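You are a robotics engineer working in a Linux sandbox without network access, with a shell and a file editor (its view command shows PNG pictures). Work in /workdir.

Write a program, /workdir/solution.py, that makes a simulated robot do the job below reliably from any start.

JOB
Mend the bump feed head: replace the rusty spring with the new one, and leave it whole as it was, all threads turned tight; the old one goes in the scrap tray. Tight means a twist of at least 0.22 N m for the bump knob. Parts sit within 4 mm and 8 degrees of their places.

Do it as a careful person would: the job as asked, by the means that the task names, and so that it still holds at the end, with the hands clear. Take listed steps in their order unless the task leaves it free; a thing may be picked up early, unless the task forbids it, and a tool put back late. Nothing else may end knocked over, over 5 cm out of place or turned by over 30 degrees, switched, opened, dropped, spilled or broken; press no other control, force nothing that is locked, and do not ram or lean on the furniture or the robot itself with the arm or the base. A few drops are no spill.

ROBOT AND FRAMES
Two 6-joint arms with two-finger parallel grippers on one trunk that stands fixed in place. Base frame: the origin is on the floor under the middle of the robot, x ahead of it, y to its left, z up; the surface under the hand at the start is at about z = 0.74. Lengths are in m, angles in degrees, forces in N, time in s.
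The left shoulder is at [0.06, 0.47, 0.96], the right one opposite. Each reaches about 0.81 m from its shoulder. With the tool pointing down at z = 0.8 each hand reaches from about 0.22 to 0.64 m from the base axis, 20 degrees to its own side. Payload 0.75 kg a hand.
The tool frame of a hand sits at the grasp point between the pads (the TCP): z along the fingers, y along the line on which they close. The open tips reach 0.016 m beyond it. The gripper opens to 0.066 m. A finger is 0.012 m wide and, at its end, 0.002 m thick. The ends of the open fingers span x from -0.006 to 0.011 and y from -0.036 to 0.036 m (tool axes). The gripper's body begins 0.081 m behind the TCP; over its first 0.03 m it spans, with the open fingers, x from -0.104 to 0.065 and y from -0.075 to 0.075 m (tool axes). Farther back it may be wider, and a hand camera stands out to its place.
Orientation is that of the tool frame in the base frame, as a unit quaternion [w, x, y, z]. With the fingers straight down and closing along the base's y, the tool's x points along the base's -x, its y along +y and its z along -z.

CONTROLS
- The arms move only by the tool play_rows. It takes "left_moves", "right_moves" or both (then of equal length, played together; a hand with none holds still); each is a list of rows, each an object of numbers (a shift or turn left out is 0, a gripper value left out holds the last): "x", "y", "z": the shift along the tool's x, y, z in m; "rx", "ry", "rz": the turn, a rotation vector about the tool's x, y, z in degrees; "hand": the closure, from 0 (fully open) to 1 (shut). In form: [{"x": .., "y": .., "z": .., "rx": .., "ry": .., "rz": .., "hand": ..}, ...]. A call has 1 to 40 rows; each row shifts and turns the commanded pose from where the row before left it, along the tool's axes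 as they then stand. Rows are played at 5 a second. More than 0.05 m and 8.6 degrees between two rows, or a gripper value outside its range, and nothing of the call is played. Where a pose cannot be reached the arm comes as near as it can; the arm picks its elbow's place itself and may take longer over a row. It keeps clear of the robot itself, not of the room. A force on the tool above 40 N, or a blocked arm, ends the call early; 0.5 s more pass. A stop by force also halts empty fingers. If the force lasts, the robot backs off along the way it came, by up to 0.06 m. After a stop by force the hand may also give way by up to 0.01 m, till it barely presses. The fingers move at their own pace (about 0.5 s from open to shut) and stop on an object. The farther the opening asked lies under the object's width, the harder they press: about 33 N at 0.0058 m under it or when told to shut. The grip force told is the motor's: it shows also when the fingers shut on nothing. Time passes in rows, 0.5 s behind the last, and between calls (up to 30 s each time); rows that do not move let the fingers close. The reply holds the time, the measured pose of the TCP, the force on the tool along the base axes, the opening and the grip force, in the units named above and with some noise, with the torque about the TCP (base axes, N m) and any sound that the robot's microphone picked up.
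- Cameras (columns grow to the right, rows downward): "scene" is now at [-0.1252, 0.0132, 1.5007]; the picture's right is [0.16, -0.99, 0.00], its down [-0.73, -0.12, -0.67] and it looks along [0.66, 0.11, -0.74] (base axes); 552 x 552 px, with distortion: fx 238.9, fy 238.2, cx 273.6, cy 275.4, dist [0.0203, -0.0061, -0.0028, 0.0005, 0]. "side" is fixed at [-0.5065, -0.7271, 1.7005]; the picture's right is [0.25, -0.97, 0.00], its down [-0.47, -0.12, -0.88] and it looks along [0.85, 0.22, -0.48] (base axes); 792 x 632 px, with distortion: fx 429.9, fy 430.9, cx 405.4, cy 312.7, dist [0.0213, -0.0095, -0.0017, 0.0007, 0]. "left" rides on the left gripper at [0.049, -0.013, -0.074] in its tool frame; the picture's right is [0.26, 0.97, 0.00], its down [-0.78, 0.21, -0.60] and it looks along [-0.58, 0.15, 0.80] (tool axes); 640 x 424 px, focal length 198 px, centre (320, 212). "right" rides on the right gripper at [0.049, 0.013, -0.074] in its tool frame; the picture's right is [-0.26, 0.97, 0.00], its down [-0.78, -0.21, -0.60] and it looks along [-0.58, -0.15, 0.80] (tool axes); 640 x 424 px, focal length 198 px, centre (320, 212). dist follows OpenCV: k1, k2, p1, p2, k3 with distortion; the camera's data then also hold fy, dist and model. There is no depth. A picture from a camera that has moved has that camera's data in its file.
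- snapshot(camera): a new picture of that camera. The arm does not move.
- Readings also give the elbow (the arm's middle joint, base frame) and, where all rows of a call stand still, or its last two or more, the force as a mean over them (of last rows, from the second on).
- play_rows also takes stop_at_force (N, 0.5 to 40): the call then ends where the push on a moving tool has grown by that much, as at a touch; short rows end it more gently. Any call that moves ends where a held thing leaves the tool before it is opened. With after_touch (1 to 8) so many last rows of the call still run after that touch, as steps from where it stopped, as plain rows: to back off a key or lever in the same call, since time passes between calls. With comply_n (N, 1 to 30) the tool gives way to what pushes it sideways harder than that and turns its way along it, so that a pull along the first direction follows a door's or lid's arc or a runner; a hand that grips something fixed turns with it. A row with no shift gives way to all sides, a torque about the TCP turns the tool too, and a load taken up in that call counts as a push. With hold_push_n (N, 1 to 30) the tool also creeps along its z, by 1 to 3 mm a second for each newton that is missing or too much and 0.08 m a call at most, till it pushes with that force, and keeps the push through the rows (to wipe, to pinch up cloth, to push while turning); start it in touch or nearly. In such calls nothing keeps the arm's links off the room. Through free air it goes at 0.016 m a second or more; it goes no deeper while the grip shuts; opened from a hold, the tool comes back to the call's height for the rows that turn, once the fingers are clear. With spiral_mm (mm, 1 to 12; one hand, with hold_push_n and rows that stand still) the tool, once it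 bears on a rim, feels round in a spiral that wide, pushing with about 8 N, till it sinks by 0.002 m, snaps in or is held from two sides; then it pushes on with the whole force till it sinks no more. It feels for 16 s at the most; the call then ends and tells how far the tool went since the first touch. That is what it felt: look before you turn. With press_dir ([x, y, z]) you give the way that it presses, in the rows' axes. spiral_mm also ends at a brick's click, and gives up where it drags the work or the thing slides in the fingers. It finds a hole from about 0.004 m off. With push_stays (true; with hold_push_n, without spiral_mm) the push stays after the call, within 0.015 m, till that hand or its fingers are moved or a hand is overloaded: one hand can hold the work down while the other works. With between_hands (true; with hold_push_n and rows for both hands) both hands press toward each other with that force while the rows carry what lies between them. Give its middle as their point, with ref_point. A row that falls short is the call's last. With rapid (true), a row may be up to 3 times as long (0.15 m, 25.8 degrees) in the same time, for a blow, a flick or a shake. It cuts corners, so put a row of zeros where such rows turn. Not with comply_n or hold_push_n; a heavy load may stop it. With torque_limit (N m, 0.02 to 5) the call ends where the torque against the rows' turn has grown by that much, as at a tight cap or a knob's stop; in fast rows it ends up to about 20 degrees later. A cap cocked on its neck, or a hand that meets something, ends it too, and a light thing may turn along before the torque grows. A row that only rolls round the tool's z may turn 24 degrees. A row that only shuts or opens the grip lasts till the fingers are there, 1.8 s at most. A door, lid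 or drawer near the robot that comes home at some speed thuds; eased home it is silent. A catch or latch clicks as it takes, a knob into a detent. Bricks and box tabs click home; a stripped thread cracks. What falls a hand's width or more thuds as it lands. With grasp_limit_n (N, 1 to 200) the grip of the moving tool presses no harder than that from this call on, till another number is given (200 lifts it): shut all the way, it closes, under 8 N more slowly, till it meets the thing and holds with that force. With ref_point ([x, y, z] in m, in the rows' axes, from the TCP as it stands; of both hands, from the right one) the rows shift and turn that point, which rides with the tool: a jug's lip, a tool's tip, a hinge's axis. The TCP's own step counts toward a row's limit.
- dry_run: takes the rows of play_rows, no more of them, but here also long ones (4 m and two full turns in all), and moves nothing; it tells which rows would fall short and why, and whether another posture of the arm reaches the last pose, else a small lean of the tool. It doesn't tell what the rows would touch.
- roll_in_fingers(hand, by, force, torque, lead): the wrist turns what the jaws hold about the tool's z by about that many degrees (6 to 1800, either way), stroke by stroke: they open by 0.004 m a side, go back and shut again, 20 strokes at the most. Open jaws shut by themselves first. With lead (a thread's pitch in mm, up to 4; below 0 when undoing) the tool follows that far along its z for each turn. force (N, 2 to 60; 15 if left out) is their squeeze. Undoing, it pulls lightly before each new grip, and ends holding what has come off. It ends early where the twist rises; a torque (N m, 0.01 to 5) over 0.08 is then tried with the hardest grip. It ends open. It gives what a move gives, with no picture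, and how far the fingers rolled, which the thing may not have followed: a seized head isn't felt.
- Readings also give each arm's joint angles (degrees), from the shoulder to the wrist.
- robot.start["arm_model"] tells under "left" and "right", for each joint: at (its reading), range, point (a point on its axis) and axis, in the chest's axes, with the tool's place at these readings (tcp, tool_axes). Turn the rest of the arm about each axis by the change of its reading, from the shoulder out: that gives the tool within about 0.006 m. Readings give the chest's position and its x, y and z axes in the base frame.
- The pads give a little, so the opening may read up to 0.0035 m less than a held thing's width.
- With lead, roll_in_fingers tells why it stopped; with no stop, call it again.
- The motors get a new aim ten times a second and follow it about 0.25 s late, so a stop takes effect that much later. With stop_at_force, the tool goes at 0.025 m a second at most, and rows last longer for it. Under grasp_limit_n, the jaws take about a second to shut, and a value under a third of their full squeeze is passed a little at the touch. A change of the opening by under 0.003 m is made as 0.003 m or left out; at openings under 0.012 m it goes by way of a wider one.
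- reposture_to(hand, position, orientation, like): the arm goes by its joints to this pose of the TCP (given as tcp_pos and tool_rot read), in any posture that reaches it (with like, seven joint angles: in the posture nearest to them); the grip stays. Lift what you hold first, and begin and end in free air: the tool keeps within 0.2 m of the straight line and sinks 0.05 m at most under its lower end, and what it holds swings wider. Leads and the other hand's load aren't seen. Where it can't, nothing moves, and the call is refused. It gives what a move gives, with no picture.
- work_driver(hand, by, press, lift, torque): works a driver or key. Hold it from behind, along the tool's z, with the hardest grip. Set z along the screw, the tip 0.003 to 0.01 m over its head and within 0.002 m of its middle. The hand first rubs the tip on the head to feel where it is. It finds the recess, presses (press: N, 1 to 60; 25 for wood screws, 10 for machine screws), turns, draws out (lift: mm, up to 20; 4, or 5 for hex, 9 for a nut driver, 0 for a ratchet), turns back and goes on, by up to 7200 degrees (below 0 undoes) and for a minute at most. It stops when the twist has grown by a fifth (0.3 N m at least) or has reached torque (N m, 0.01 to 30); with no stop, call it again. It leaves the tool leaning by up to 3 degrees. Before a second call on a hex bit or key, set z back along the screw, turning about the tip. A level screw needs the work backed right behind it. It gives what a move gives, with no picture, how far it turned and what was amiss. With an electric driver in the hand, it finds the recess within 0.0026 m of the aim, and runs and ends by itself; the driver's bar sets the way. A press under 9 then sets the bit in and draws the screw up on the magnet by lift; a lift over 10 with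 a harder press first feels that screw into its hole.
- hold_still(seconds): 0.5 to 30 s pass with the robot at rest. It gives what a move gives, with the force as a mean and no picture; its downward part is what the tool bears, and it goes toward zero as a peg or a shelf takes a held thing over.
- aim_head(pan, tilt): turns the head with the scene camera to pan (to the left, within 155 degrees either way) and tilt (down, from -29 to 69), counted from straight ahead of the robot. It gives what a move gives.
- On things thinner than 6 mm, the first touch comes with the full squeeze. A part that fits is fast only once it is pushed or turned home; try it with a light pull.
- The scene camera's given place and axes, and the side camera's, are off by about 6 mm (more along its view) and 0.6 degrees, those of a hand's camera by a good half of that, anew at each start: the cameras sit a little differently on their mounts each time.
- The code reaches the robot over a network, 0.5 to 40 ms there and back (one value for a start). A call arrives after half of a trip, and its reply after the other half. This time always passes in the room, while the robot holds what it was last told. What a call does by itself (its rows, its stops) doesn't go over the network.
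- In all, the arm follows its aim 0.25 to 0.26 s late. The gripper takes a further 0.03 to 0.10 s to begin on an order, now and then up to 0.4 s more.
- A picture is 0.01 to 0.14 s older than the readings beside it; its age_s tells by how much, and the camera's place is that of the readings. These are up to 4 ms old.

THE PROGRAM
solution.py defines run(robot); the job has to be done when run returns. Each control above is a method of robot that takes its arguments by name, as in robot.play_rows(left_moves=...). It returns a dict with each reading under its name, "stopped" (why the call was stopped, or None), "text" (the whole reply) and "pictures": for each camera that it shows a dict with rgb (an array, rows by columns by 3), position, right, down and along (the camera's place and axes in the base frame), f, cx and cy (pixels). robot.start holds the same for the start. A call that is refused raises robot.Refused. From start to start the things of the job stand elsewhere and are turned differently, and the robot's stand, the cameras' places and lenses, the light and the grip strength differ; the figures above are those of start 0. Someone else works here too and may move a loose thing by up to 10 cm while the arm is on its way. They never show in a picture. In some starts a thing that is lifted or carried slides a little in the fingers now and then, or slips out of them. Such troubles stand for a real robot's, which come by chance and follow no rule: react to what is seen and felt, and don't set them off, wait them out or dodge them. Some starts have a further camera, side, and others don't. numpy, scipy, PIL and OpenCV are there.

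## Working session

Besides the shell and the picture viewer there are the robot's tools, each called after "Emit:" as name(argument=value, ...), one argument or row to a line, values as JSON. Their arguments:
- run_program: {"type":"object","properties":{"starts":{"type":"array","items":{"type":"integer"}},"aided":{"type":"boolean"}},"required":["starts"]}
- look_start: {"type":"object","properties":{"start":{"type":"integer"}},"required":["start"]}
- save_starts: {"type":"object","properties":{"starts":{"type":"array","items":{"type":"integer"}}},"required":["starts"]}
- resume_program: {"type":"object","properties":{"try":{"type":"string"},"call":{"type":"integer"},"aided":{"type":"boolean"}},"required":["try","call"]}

Start 0 reads:
t: 0.0
left_tcp_pos: [0.3063, 0.1784, 1.0592]
left_tool_rot: [-0.007, 0.001, 1.0, 0.008]
left_contact_force: [-0.1, 1.1, 0.3]
left_ft_torque: [-0.03, 0.02, -0.02]
left_finger_gap: 0.066
left_finger_force: 0.0
left_joint angles: [49.8, 5.1, 0.0, 83.9, 0.0, 92.2, 49.7]
left_elbow: [0.1151, 0.4041, 1.2529]
right_tcp_pos: [0.3242, -0.1396, 1.0436]
right_tool_rot: [-0.007, -0.004, 1.0, -0.007]
right_contact_force: [0.4, 0.1, 1.1]
right_ft_torque: [-0.01, 0.0, 0.01]
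right_finger_gap: 0.066
right_finger_force: 0.1
right_joint angles: [51.3, 13.3, 0.0, 75.7, 0.2, 92.1, 50.8]
right_elbow: [0.1399, -0.3711, 1.2379]
chest position: [-0.0001, -0.0001, 0.9599]
chest axes: [[1.0, 0.0004, 0.0], [-0.0004, 1.0, 0.0], [0.0, 0.0, 1.0]]
head pan, tilt: [9.2, 47.9]
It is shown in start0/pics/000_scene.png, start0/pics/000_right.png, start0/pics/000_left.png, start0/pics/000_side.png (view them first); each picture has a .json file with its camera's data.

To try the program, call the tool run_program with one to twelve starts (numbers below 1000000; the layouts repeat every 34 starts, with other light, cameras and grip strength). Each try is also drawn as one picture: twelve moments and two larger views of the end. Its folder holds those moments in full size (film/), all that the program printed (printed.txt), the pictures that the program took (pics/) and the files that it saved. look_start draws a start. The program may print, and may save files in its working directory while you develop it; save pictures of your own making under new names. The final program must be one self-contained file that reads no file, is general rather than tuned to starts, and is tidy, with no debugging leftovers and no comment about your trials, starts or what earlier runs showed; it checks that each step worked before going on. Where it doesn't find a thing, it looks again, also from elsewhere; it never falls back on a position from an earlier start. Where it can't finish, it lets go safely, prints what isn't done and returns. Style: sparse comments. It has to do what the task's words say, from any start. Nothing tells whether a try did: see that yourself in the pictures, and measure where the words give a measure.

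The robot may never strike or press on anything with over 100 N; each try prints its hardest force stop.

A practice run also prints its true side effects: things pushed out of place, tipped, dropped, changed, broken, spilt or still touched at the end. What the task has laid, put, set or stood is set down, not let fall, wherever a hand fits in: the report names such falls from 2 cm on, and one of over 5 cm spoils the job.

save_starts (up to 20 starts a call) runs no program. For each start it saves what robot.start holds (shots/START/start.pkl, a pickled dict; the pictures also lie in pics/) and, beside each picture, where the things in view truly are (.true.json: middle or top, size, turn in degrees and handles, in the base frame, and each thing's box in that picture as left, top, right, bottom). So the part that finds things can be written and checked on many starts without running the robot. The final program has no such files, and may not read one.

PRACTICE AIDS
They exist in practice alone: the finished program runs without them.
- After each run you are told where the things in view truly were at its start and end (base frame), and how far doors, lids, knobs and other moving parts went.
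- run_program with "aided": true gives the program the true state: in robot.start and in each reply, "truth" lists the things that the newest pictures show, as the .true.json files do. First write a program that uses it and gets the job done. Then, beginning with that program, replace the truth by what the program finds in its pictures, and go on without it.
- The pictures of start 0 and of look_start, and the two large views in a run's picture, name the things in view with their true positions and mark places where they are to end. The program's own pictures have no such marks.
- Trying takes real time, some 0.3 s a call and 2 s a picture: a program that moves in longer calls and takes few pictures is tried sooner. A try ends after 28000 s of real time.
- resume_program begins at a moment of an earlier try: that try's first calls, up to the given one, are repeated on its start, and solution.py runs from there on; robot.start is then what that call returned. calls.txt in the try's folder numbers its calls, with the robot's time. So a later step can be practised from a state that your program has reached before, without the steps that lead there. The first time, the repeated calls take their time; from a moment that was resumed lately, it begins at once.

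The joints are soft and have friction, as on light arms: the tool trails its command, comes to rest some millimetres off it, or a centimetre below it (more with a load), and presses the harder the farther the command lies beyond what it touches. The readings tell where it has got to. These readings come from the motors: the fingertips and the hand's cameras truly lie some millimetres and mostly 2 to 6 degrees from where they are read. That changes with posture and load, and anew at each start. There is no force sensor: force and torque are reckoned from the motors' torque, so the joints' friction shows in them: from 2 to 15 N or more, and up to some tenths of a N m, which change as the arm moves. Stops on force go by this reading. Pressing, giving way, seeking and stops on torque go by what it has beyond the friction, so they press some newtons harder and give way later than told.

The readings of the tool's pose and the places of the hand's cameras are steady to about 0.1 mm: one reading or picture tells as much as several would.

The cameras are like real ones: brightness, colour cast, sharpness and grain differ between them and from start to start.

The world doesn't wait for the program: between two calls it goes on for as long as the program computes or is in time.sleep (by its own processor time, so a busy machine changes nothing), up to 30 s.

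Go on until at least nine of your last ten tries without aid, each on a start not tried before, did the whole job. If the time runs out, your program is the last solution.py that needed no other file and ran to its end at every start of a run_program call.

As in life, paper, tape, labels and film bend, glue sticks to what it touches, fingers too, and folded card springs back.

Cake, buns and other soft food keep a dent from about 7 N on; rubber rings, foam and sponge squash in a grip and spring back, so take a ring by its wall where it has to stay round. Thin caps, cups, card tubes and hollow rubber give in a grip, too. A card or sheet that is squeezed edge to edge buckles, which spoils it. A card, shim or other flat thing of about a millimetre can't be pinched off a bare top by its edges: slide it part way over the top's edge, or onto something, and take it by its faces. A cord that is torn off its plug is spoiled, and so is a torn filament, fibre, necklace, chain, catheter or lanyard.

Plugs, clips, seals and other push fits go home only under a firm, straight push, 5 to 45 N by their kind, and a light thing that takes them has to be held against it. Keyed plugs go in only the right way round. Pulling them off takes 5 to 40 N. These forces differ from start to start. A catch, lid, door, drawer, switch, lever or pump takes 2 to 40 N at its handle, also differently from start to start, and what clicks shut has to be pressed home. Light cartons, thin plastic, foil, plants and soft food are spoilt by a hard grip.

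```bash
cd /workdir; ls -laR . | head -60; for f in start0/pics/*.json; do echo $f; cat $f; echo; done; nproc; free -g; python3 -V
```

```text
.:
total 16
drwxr-xr-x  4 agent agent 4096 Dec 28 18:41 .
drwxr-xr-x 22 root  root  4096 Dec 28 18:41 ..
drwxr-xr-x  2 agent agent 4096 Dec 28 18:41 pics
drwxr-xr-x  3 agent agent 4096 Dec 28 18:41 start0

./pics:
total 8
drwxr-xr-x 2 agent agent 4096 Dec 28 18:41 .
drwxr-xr-x 4 agent agent 4096 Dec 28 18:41 ..

./start0:
total 12
drwxr-xr-x 3 agent agent 4096 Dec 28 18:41 .
drwxr-xr-x 4 agent agent 4096 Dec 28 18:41 ..
drwxr-xr-x 2 agent agent 4096 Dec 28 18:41 pics

./start0/pics:
total 2056
drwxr-xr-x 2 agent agent   4096 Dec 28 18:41 .
drwxr-xr-x 3 agent agent   4096 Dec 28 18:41 ..
-rw-r--r-- 1 agent agent    196 Jan  1  1970 000_left.json
-rw-r--r-- 1 agent agent 378450 Jan  1  1970 000_left.png
-rw-r--r-- 1 agent agent    198 Jan  1  1970 000_right.json
-rw-r--r-- 1 agent agent 414432 Jan  1  1970 000_right.png
-rw-r--r-- 1 agent agent    278 Jan  1  1970 000_scene.json
-rw-r--r-- 1 agent agent 509328 Jan  1  1970 000_scene.png
-rw-r--r-- 1 agent agent    279 Jan  1  1970 000_side.json
-rw-r--r-- 1 agent agent 766045 Jan  1  1970 000_side.png
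start0/pics/000_left.json
{"position": [0.2581, 0.164, 1.134], "right": [-0.2547, 0.9669, 0.0183], "down": [0.7832, 0.1952, 0.5904], "along": [0.5673, 0.1646, -0.8069], "f": 198.3, "cx": 320.0, "cy": 212.0, "age_s": 0.044}
start0/pics/000_right.json
{"position": [0.2771, -0.126, 1.1176], "right": [0.2489, 0.9684, -0.0166], "down": [0.7852, -0.1917, 0.589], "along": [0.5671, -0.1596, -0.808], "f": 198.3, "cx": 320.0, "cy": 212.0, "age_s": 0.046}
start0/pics/000_scene.json
{"position": [-0.1252, 0.0132, 1.5007], "right": [0.1602, -0.9871, 0.0], "down": [-0.7318, -0.1188, -0.6711], "along": [0.6624, 0.1075, -0.7414], "f": 238.9, "cx": 273.6, "cy": 275.4, "fy": 238.2, "dist": [0.0203, -0.0061, -0.0028, 0.0005, 0], "model": "radial", "age_s": 0.018}
start0/pics/000_side.json
{"position": [-0.5065, -0.7271, 1.7005], "right": [0.2494, -0.9684, 0.0], "down": [-0.4667, -0.1202, -0.8762], "along": [0.8485, 0.2186, -0.4819], "f": 429.9, "cx": 405.4, "cy": 312.7, "fy": 430.9, "dist": [0.0213, -0.0095, -0.0017, 0.0007, 0], "model": "radial", "age_s": 0.022}
2
               total        used        free      shared  buff/cache   available
Mem:               3           0           3           0           0           3
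Swap:              0           0           0
Python 3.13.15
```

View /workdir/start0/pics/000_scene.png

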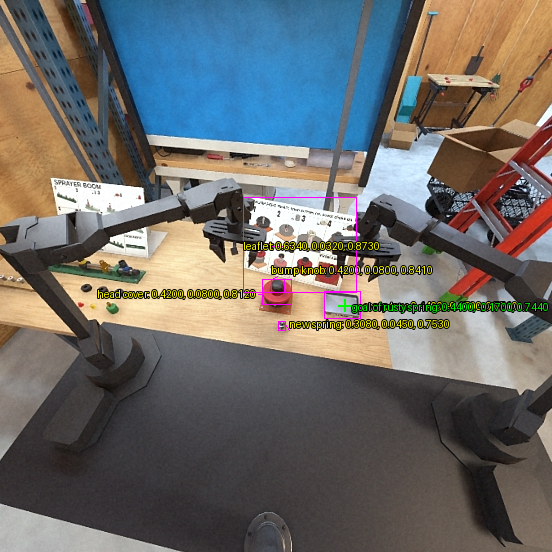

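View /workdir/start0/pics/000_right.png

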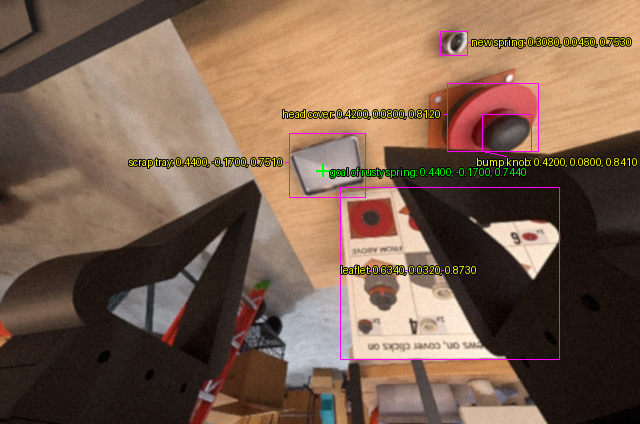

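View /workdir/start0/pics/000_left.png

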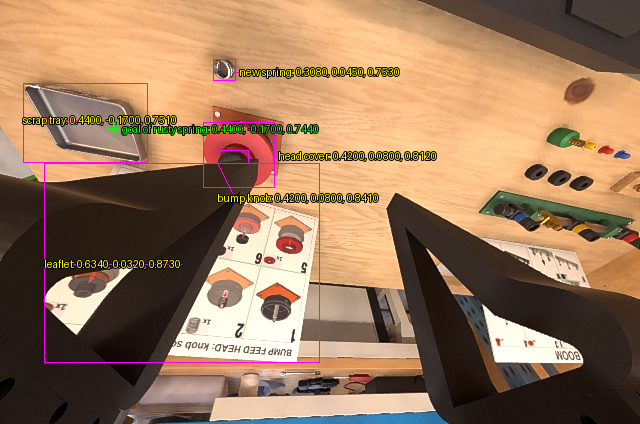

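View /workdir/start0/pics/000_side.png

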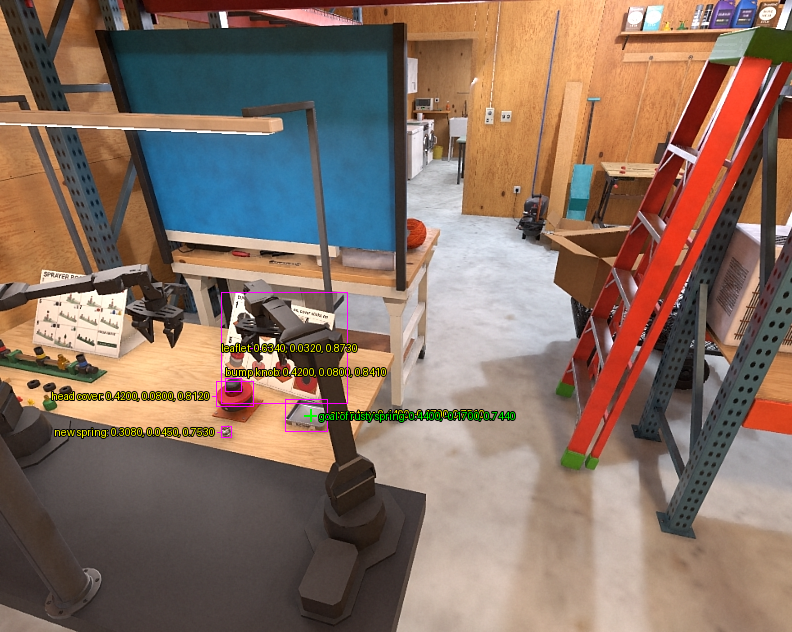

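Emit:
save_starts(
  starts=[0,1,2,3,4,5,6,7,8,9,10,11,12,13,14,15,16,17,18,19],
)

```text
shots/0: start.pkl, pics/000_scene.true.json, pics/000_right.true.json, pics/000_left.true.json, pics/000_side.true.json
shots/1: start.pkl, pics/000_scene.true.json, pics/000_right.true.json, pics/000_left.true.json, pics/000_side.true.json
shots/2: start.pkl, pics/000_scene.true.json, pics/000_right.true.json, pics/000_left.true.json, pics/000_side.true.json
shots/3: start.pkl, pics/000_scene.true.json, pics/000_right.true.json, pics/000_left.true.json, pics/000_side.true.json
shots/4: start.pkl, pics/000_scene.true.json, pics/000_right.true.json, pics/000_left.true.json, pics/000_side.true.json
shots/5: start.pkl, pics/000_scene.true.json, pics/000_right.true.json, pics/000_left.true.json, pics/000_side.true.json
shots/6: start.pkl, pics/000_scene.true.json, pics/000_right.true.json, pics/000_left.true.json, pics/000_side.true.json
shots/7: start.pkl, pics/000_scene.true.json, pics/000_right.true.json, pics/000_left.true.json, pics/000_side.true.json
shots/8: start.pkl, pics/000_scene.true.json, pics/000_right.true.json, pics/000_left.true.json, pics/000_side.true.json
shots/9: start.pkl, pics/000_scene.true.json, pics/000_right.true.json, pics/000_left.true.json, pics/000_side.true.json
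shots/10: start.pkl, pics/000_scene.true.json, pics/000_right.true.json, pics/000_left.true.json, pics/000_side.true.json
shots/11: start.pkl, pics/000_scene.true.json, pics/000_right.true.json, pics/000_left.true.json, pics/000_side.true.json
shots/12: start.pkl, pics/000_scene.true.json, pics/000_right.true.json, pics/000_left.true.json, pics/000_side.true.json
shots/13: start.pkl, pics/000_scene.true.json, pics/000_right.true.json, pics/000_left.true.json, pics/000_side.true.json
shots/14: start.pkl, pics/000_scene.true.json, pics/000_right.true.json, pics/000_left.true.json, pics/000_side.true.json
shots/15: start.pkl, pics/000_scene.true.json, pics/000_right.true.json, pics/000_left.true.json, pics/000_side.true.json
shots/16: start.pkl, pics/000_scene.true.json, pics/000_right.true.json, pics/000_left.true.json, pics/000_side.true.json
shots/17: start.pkl, pics/000_scene.true.json, pics/000_right.true.json, pics/000_left.true.json, pics/000_side.true.json
shots/18: start.pkl, pics/000_scene.true.json, pics/000_right.true.json, pics/000_left.true.json, pics/000_side.true.json
shots/19: start.pkl, pics/000_scene.true.json, pics/000_right.true.json, pics/000_left.true.json, pics/000_side.true.json
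```

Emit:
save_starts(
  starts=[20,21,22,23,24,25,26,27,28,29,30,31,32,33],
)

```text
shots/20: start.pkl, pics/000_scene.true.json, pics/000_right.true.json, pics/000_left.true.json, pics/000_side.true.json
shots/21: start.pkl, pics/000_scene.true.json, pics/000_right.true.json, pics/000_left.true.json, pics/000_side.true.json
shots/22: start.pkl, pics/000_scene.true.json, pics/000_right.true.json, pics/000_left.true.json, pics/000_side.true.json
shots/23: start.pkl, pics/000_scene.true.json, pics/000_right.true.json, pics/000_left.true.json, pics/000_side.true.json
shots/24: start.pkl, pics/000_scene.true.json, pics/000_right.true.json, pics/000_left.true.json, pics/000_side.true.json
shots/25: start.pkl, pics/000_scene.true.json, pics/000_right.true.json, pics/000_left.true.json, pics/000_side.true.json
shots/26: start.pkl, pics/000_scene.true.json, pics/000_right.true.json, pics/000_left.true.json, pics/000_side.true.json
shots/27: start.pkl, pics/000_scene.true.json, pics/000_right.true.json, pics/000_left.true.json, pics/000_side.true.json
shots/28: start.pkl, pics/000_scene.true.json, pics/000_right.true.json, pics/000_left.true.json, pics/000_side.true.json
shots/29: start.pkl, pics/000_scene.true.json, pics/000_right.true.json, pics/000_left.true.json, pics/000_side.true.json
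shots/30: start.pkl, pics/000_scene.true.json, pics/000_right.true.json, pics/000_left.true.json, pics/000_side.true.json
shots/31: start.pkl, pics/000_scene.true.json, pics/000_right.true.json, pics/000_left.true.json, pics/000_side.true.json
shots/32: start.pkl, pics/000_scene.true.json, pics/000_right.true.json, pics/000_left.true.json, pics/000_side.true.json
shots/33: start.pkl, pics/000_scene.true.json, pics/000_right.true.json, pics/000_left.true.json, pics/000_side.true.json
```

```bash
cd /workdir; ls shots/0 shots/0/pics; cat shots/0/pics/000_scene.true.json; echo; python3 -c "
import pickle,pprint
d=pickle.load(open('shots/0/start.pkl','rb'))
for k,v in d.items():
    if k=='pictures':
        for c,p in v.items(): print(c,{a:(b if a!='rgb' else b.shape) for a,b in p.items()})
    else: print(repr(k),':',v)
"; pip list 2>/dev/null
```

```text
shots/0:
pics
start.pkl

shots/0/pics:
000_left.json
000_left.png
000_left.true.json
000_right.json
000_right.png
000_right.true.json
000_scene.json
000_scene.png
000_scene.true.json
000_side.json
000_side.png
000_side.true.json
{"time_s": 0.0, "things": [{"name": "new spring", "centre": [0.308, 0.045, 0.753], "size": [0.024, 0.024, 0.026], "yaw": 14.0, "tilt": 0, "foot_top_z": [0.74, 0.766], "box": [278, 321, 285, 330]}, {"name": "head cover", "centre": [0.42, 0.08, 0.812], "size": [0.109, 0.109, 0.027], "yaw": -90.0, "tilt": 0, "foot_top_z": [0.798, 0.825], "box": [262, 279, 291, 304]}, {"name": "bump knob", "centre": [0.42, 0.08, 0.841], "size": [0.046, 0.046, 0.023], "yaw": -90.0, "tilt": 0, "foot_top_z": [0.829, 0.852], "box": [271, 279, 284, 292]}, {"name": "scrap tray", "top": [0.44, -0.17, 0.744], "size": [0.12, 0.09], "yaw": -90.0}, {"name": "scrap tray", "centre": [0.44, -0.17, 0.751], "size": [0.13, 0.1, 0.022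], "yaw": -90.0, "tilt": 0, "foot_top_z": [0.74, 0.762], "box": [324, 291, 360, 318]}, {"name": "leaflet", "centre": [0.634, 0.032, 0.873], "size": [0.42, 0.193, 0.265], "yaw": -99.0, "tilt": 0, "foot_top_z": [0.74, 1.005], "box": [243, 197, 356, 292]}]}
'stopped' : None
'text' : t: 0.0
left_tcp_pos: [0.3063, 0.1784, 1.0592]
left_tool_rot: [-0.007, 0.001, 1.0, 0.008]
left_contact_force: [-0.1, 1.1, 0.3]
left_ft_torque: [-0.03, 0.02, -0.02]
left_finger_gap: 0.066
left_finger_force: 0.0
left_joint angles: [49.8, 5.1, 0.0, 83.9, 0.0, 92.2, 49.7]
left_elbow: [0.1151, 0.4041, 1.2529]
right_tcp_pos: [0.3242, -0.1396, 1.0436]
right_tool_rot: [-0.007, -0.004, 1.0, -0.007]
right_contact_force: [0.4, 0.1, 1.1]
right_ft_torque: [-0.01, 0.0, 0.01]
right_finger_gap: 0.066
right_finger_force: 0.1
right_joint angles: [51.3, 13.3, 0.0, 75.7, 0.2, 92.1, 50.8]
right_elbow: [0.1399, -0.3711, 1.2379]
chest position: [-0.0001, -0.0001, 0.9599]
chest axes: [[1.0, 0.0004, 0.0], [-0.0004, 1.0, 0.0], [0.0, 0.0, 1.0]]
head pan, tilt: [9.2, 47.9]
't' : 0.0
'left_tcp_pos' : [0.3063, 0.1784, 1.0592]
'left_tool_rot' : [-0.007, 0.001, 1.0, 0.008]
'left_contact_force' : [-0.1, 1.1, 0.3]
'left_ft_torque' : [-0.03, 0.02, -0.02]
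'left_finger_gap' : 0.066
'left_finger_force' : 0.0
'left_joint angles' : [49.8, 5.1, 0.0, 83.9, 0.0, 92.2, 49.7]
'left_elbow' : [0.1151, 0.4041, 1.2529]
'right_tcp_pos' : [0.3242, -0.1396, 1.0436]
'right_tool_rot' : [-0.007, -0.004, 1.0, -0.007]
'right_contact_force' : [0.4, 0.1, 1.1]
'right_ft_torque' : [-0.01, 0.0, 0.01]
'right_finger_gap' : 0.066
'right_finger_force' : 0.1
'right_joint angles' : [51.3, 13.3, 0.0, 75.7, 0.2, 92.1, 50.8]
'right_elbow' : [0.1399, -0.3711, 1.2379]
'chest position' : [-0.0001, -0.0001, 0.9599]
'chest axes' : [[1.0, 0.0004, 0.0], [-0.0004, 1.0, 0.0], [0.0, 0.0, 1.0]]
'head pan, tilt' : [9.2, 47.9]
scene {'position': array([-0.1252,  0.0132,  1.5007]), 'right': array([ 0.1602, -0.9871,  0.    ]), 'down': array([-0.7318, -0.1188, -0.6711]), 'along': array([ 0.6624,  0.1075, -0.7414]), 'f': 238.9, 'cx': 273.6, 'cy': 275.4, 'fy': 238.2, 'dist': array([ 0.0203, -0.0061, -0.0028,  0.0005,  0.    ]), 'model': 'radial', 'age_s': 0.018, 'rgb': (552, 552, 3)}
right {'position': array([ 0.2771, -0.126 ,  1.1176]), 'right': array([ 0.2489,  0.9684, -0.0166]), 'down': array([ 0.7852, -0.1917,  0.589 ]), 'along': array([ 0.5671, -0.1596, -0.808 ]), 'f': 198.3, 'cx': 320.0, 'cy': 212.0, 'age_s': 0.046, 'rgb': (424, 640, 3)}
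left {'position': array([0.2581, 0.164 , 1.134 ]), 'right': array([-0.2547,  0.9669,  0.0183]), 'down': array([0.7832, 0.1952, 0.5904]), 'along': array([ 0.5673,  0.1646, -0.8069]), 'f': 198.3, 'cx': 320.0, 'cy': 212.0, 'age_s': 0.044, 'rgb': (424, 640, 3)}
side {'position': array([-0.5065, -0.7271,  1.7005]), 'right': array([ 0.2494, -0.9684,  0.    ]), 'down': array([-0.4667, -0.1202, -0.8762]), 'along': array([ 0.8485,  0.2186, -0.4819]), 'f': 429.9, 'cx': 405.4, 'cy': 312.7, 'fy': 430.9, 'dist': array([ 0.0213, -0.0095, -0.0017,  0.0007,  0.    ]), 'model': 'radial', 'age_s': 0.022, 'rgb': (632, 792, 3)}
'arm_model' : {'left': {'at': [49.82, 5.12, 0.01, 83.88, 0.01, 92.22, 49.67], 'range': [[-175.0, 175.0], [-104.0, 70.0], [0.0, 0.0], [2.0, 178.0], [-175.0, 175.0], [-105.0, 126.0], [-175.0, 175.0]], 'point': [[0.06, 0.47, -0.0481], [0.06, 0.47, 0.0], [0.06, 0.47, 0.0], [0.1156, 0.4042, 0.2935], [0.2446, 0.2515, 0.297], [0.3091, 0.1751, 0.2987], [0.3076, 0.1768, 0.194]], 'axis': [[0.0, 0.0, -1.0], [0.764, 0.6453, 0.0], [0.0, 0.0, 0.0], [0.764, 0.6453, 0.0], [-0.6452, 0.7639, -0.0174], [0.764, 0.6453, -0.0002], [0.0139, -0.0162, 0.9998]], 'slides': [False, False, False, False, False, False, False], 'tcp': [0.3064, 0.1783, 0.099], 'tool_axes': [[-0.9999, 0.0016, 0.0131], [0.0019, 0.9999, 0.0161], [-0.0131, 0.0162, -0.9998]]}, 'right': {'at': [51.27, 13.29, 0.0, 75.74, 0.19, 92.12, 50.84], 'range': [[-175.0, 175.0], [-104.0, 70.0], [0.0, 0.0], [2.0, 178.0], [-175.0, 175.0], [-105.0, 126.0], [-175.0, 175.0]], 'point': [[0.06, -0.47, -0.048], [0.06, -0.47, 0.0], [0.06, -0.47, 0.0], [0.1394, -0.371, 0.2783], [0.2645, -0.215, 0.2817], [0.3271, -0.137, 0.2834], [0.3255, -0.1384, 0.1787]], 'axis': [[0.0, 0.0, 1.0], [-0.7801, 0.6257, 0.0], [0.0, 0.0, 0.0], [-0.7801, 0.6257, 0.0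], [0.6256, 0.78, 0.017], [-0.7801, 0.6256, 0.0034], [-0.0151, -0.0134, -0.9998]], 'slides': [False, False, False, False, False, False, False], 'tcp': [0.3241, -0.1397, 0.0837], 'tool_axes': [[-0.9999, -0.0068, 0.0144], [-0.0069, 0.9999, -0.0133], [-0.0143, -0.0134, -0.9998]]}}
```

```bash
cd /workdir; cat > summ.py <<'E'
import json,pickle,glob,os,sys
for s in range(34):
    T={}
    for f in sorted(glob.glob(f'shots/{s}/pics/*.true.json')):
        for t in json.load(open(f))['things']:
            if 'centre' in t: T[t['name']]=t
    d=pickle.load(open(f'shots/{s}/start.pkl','rb'))
    print(s,list(d['pictures']),d['left_tcp_pos'],d['right_tcp_pos'],d['head pan, tilt'], d['chest position'])
    for n,t in T.items(): print('     ',n,t['centre'],t['size'],t['yaw'],t['tilt'],t['foot_top_z'])
E
python3 summ.py; python3 -c "import cv2,scipy,numpy,PIL;print(cv2.__version__,scipy.__version__,numpy.__version__,PIL.__version__)"; python3 -c "import matplotlib"; python3 -c "import torch"; python3 -c "import sklearn"; which gcc g++ cc
```

```text
0 ['scene', 'right', 'left', 'side'] [0.3063, 0.1784, 1.0592] [0.3242, -0.1396, 1.0436] [9.2, 47.9] [-0.0001, -0.0001, 0.9599]
      new spring [0.308, 0.045, 0.753] [0.024, 0.024, 0.026] 14.0 0 [0.74, 0.766]
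      head cover [0.42, 0.08, 0.812] [0.109, 0.109, 0.027] -90.0 0 [0.798, 0.825]
      bump knob [0.42, 0.08, 0.841] [0.046, 0.046, 0.023] -90.0 0 [0.829, 0.852]
      scrap tray [0.44, -0.17, 0.751] [0.13, 0.1, 0.022] -90.0 0 [0.74, 0.762]
      leaflet [0.634, 0.032, 0.873] [0.42, 0.193, 0.265] -99.0 0 [0.74, 1.005]
1 ['scene', 'right', 'left', 'side'] [0.4001, 0.4498, 1.0339] [0.2869, -0.0169, 1.0412] [-1.4, 54.2] [0.0002, -0.0001, 0.96]
      new spring [0.324, 0.281, 0.753] [0.024, 0.024, 0.026] 113.0 0 [0.74, 0.766]
      wound spool [0.37, 0.18, 0.805] [0.082, 0.082, 0.05] -90.0 0 [0.78, 0.829]
      head cover [0.37, 0.18, 0.812] [0.109, 0.109, 0.027] -90.0 0 [0.798, 0.825]
      bump knob [0.37, 0.18, 0.841] [0.046, 0.046, 0.023] -90.0 0 [0.829, 0.852]
      scrap tray [0.39, -0.07, 0.751] [0.13, 0.1, 0.022] -90.0 0 [0.74, 0.762]
      leaflet [0.643, 0.122, 0.873] [0.42, 0.193, 0.265] -90.0 0 [0.74, 1.005]
2 ['scene', 'right', 'left', 'side'] [0.3222, 0.1471, 1.0634] [0.2734, -0.0943, 1.0609] [-3.4, 45.8] [0.0001, 0.0001, 0.96]
      new spring [0.315, -0.104, 0.753] [0.024, 0.024, 0.026] -65.0 0 [0.74, 0.766]
      head cover [0.47, 0.08, 0.812] [0.109, 0.109, 0.027] -90.0 0 [0.798, 0.825]
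      bump knob [0.47, 0.08, 0.841] [0.046, 0.046, 0.023] -90.0 0 [0.829, 0.852]
      scrap tray [0.495, -0.05, 0.751] [0.13, 0.1, 0.022] -19.0 0 [0.74, 0.762]
3 ['scene', 'right', 'left', 'side'] [0.3283, 0.1324, 1.0344] [0.3741, -0.1838, 0.9997] [-0.8, 47.8] [0.0001, -0.0, 0.96]
      new spring [0.448, -0.006, 0.753] [0.024, 0.024, 0.026] 73.0 0 [0.74, 0.766]
      wound spool [0.37, 0.08, 0.805] [0.082, 0.082, 0.05] -90.0 0 [0.78, 0.829]
      head cover [0.37, 0.08, 0.812] [0.109, 0.109, 0.027] -90.0 0 [0.798, 0.825]
      bump knob [0.37, 0.08, 0.841] [0.046, 0.046, 0.023] -90.0 0 [0.829, 0.852]
      scrap tray [0.39, -0.17, 0.751] [0.13, 0.1, 0.022] -90.0 0 [0.74, 0.762]
      leaflet [0.616, 0.011, 0.873] [0.42, 0.193, 0.265] -100.0 0 [0.74, 1.005]
4 ['scene', 'right', 'left', 'side'] [0.2796, 0.2178, 1.1247] [0.3422, -0.0858, 0.9987] [8.4, 58.9] [-0.0001, 0.0001, 0.9602]
      new spring [0.369, 0.234, 0.753] [0.024, 0.024, 0.026] -176.0 0 [0.74, 0.766]
      head cover [0.47, 0.13, 0.812] [0.109, 0.109, 0.027] -90.0 0 [0.798, 0.825]
      bump knob [0.47, 0.13, 0.841] [0.046, 0.046, 0.023] -90.0 0 [0.829, 0.852]
      scrap tray [0.49, -0.12, 0.751] [0.13, 0.1, 0.022] -90.0 0 [0.74, 0.762]
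4.12.0 1.16.1 2.3.5 12.3.0Traceback (most recent call last):
  File "/workdir/summ.py", line 8, in <module>
    print(s,list(d['pictures']),d['left_tcp_pos'],d['right_tcp_pos'],d['head pan, tilt'], d['chest position'])
                                                                     ~^^^^^^^^^^^^^^^^^^
KeyError: 'head pan, tilt'
Traceback (most recent call last):
  File "<string>", line 1, in <module>
    import matplotlib
ModuleNotFoundError: No module named 'matplotlib'
Traceback (most recent call last):
  File "<string>", line 1, in <module>
    import torch
ModuleNotFoundError: No module named 'torch'
Traceback (most recent call last):
  File "<string>", line 1, in <module>
    import sklearn
ModuleNotFoundError: No module named 'sklearn'
which: no gcc in (/usr/local/sbin:/usr/local/bin:/usr/sbin:/usr/bin:/sbin:/bin)
which: no g++ in (/usr/local/sbin:/usr/local/bin:/usr/sbin:/usr/bin:/sbin:/bin)
which: no cc in (/usr/local/sbin:/usr/local/bin:/usr/sbin:/usr/bin:/sbin:/bin)
```

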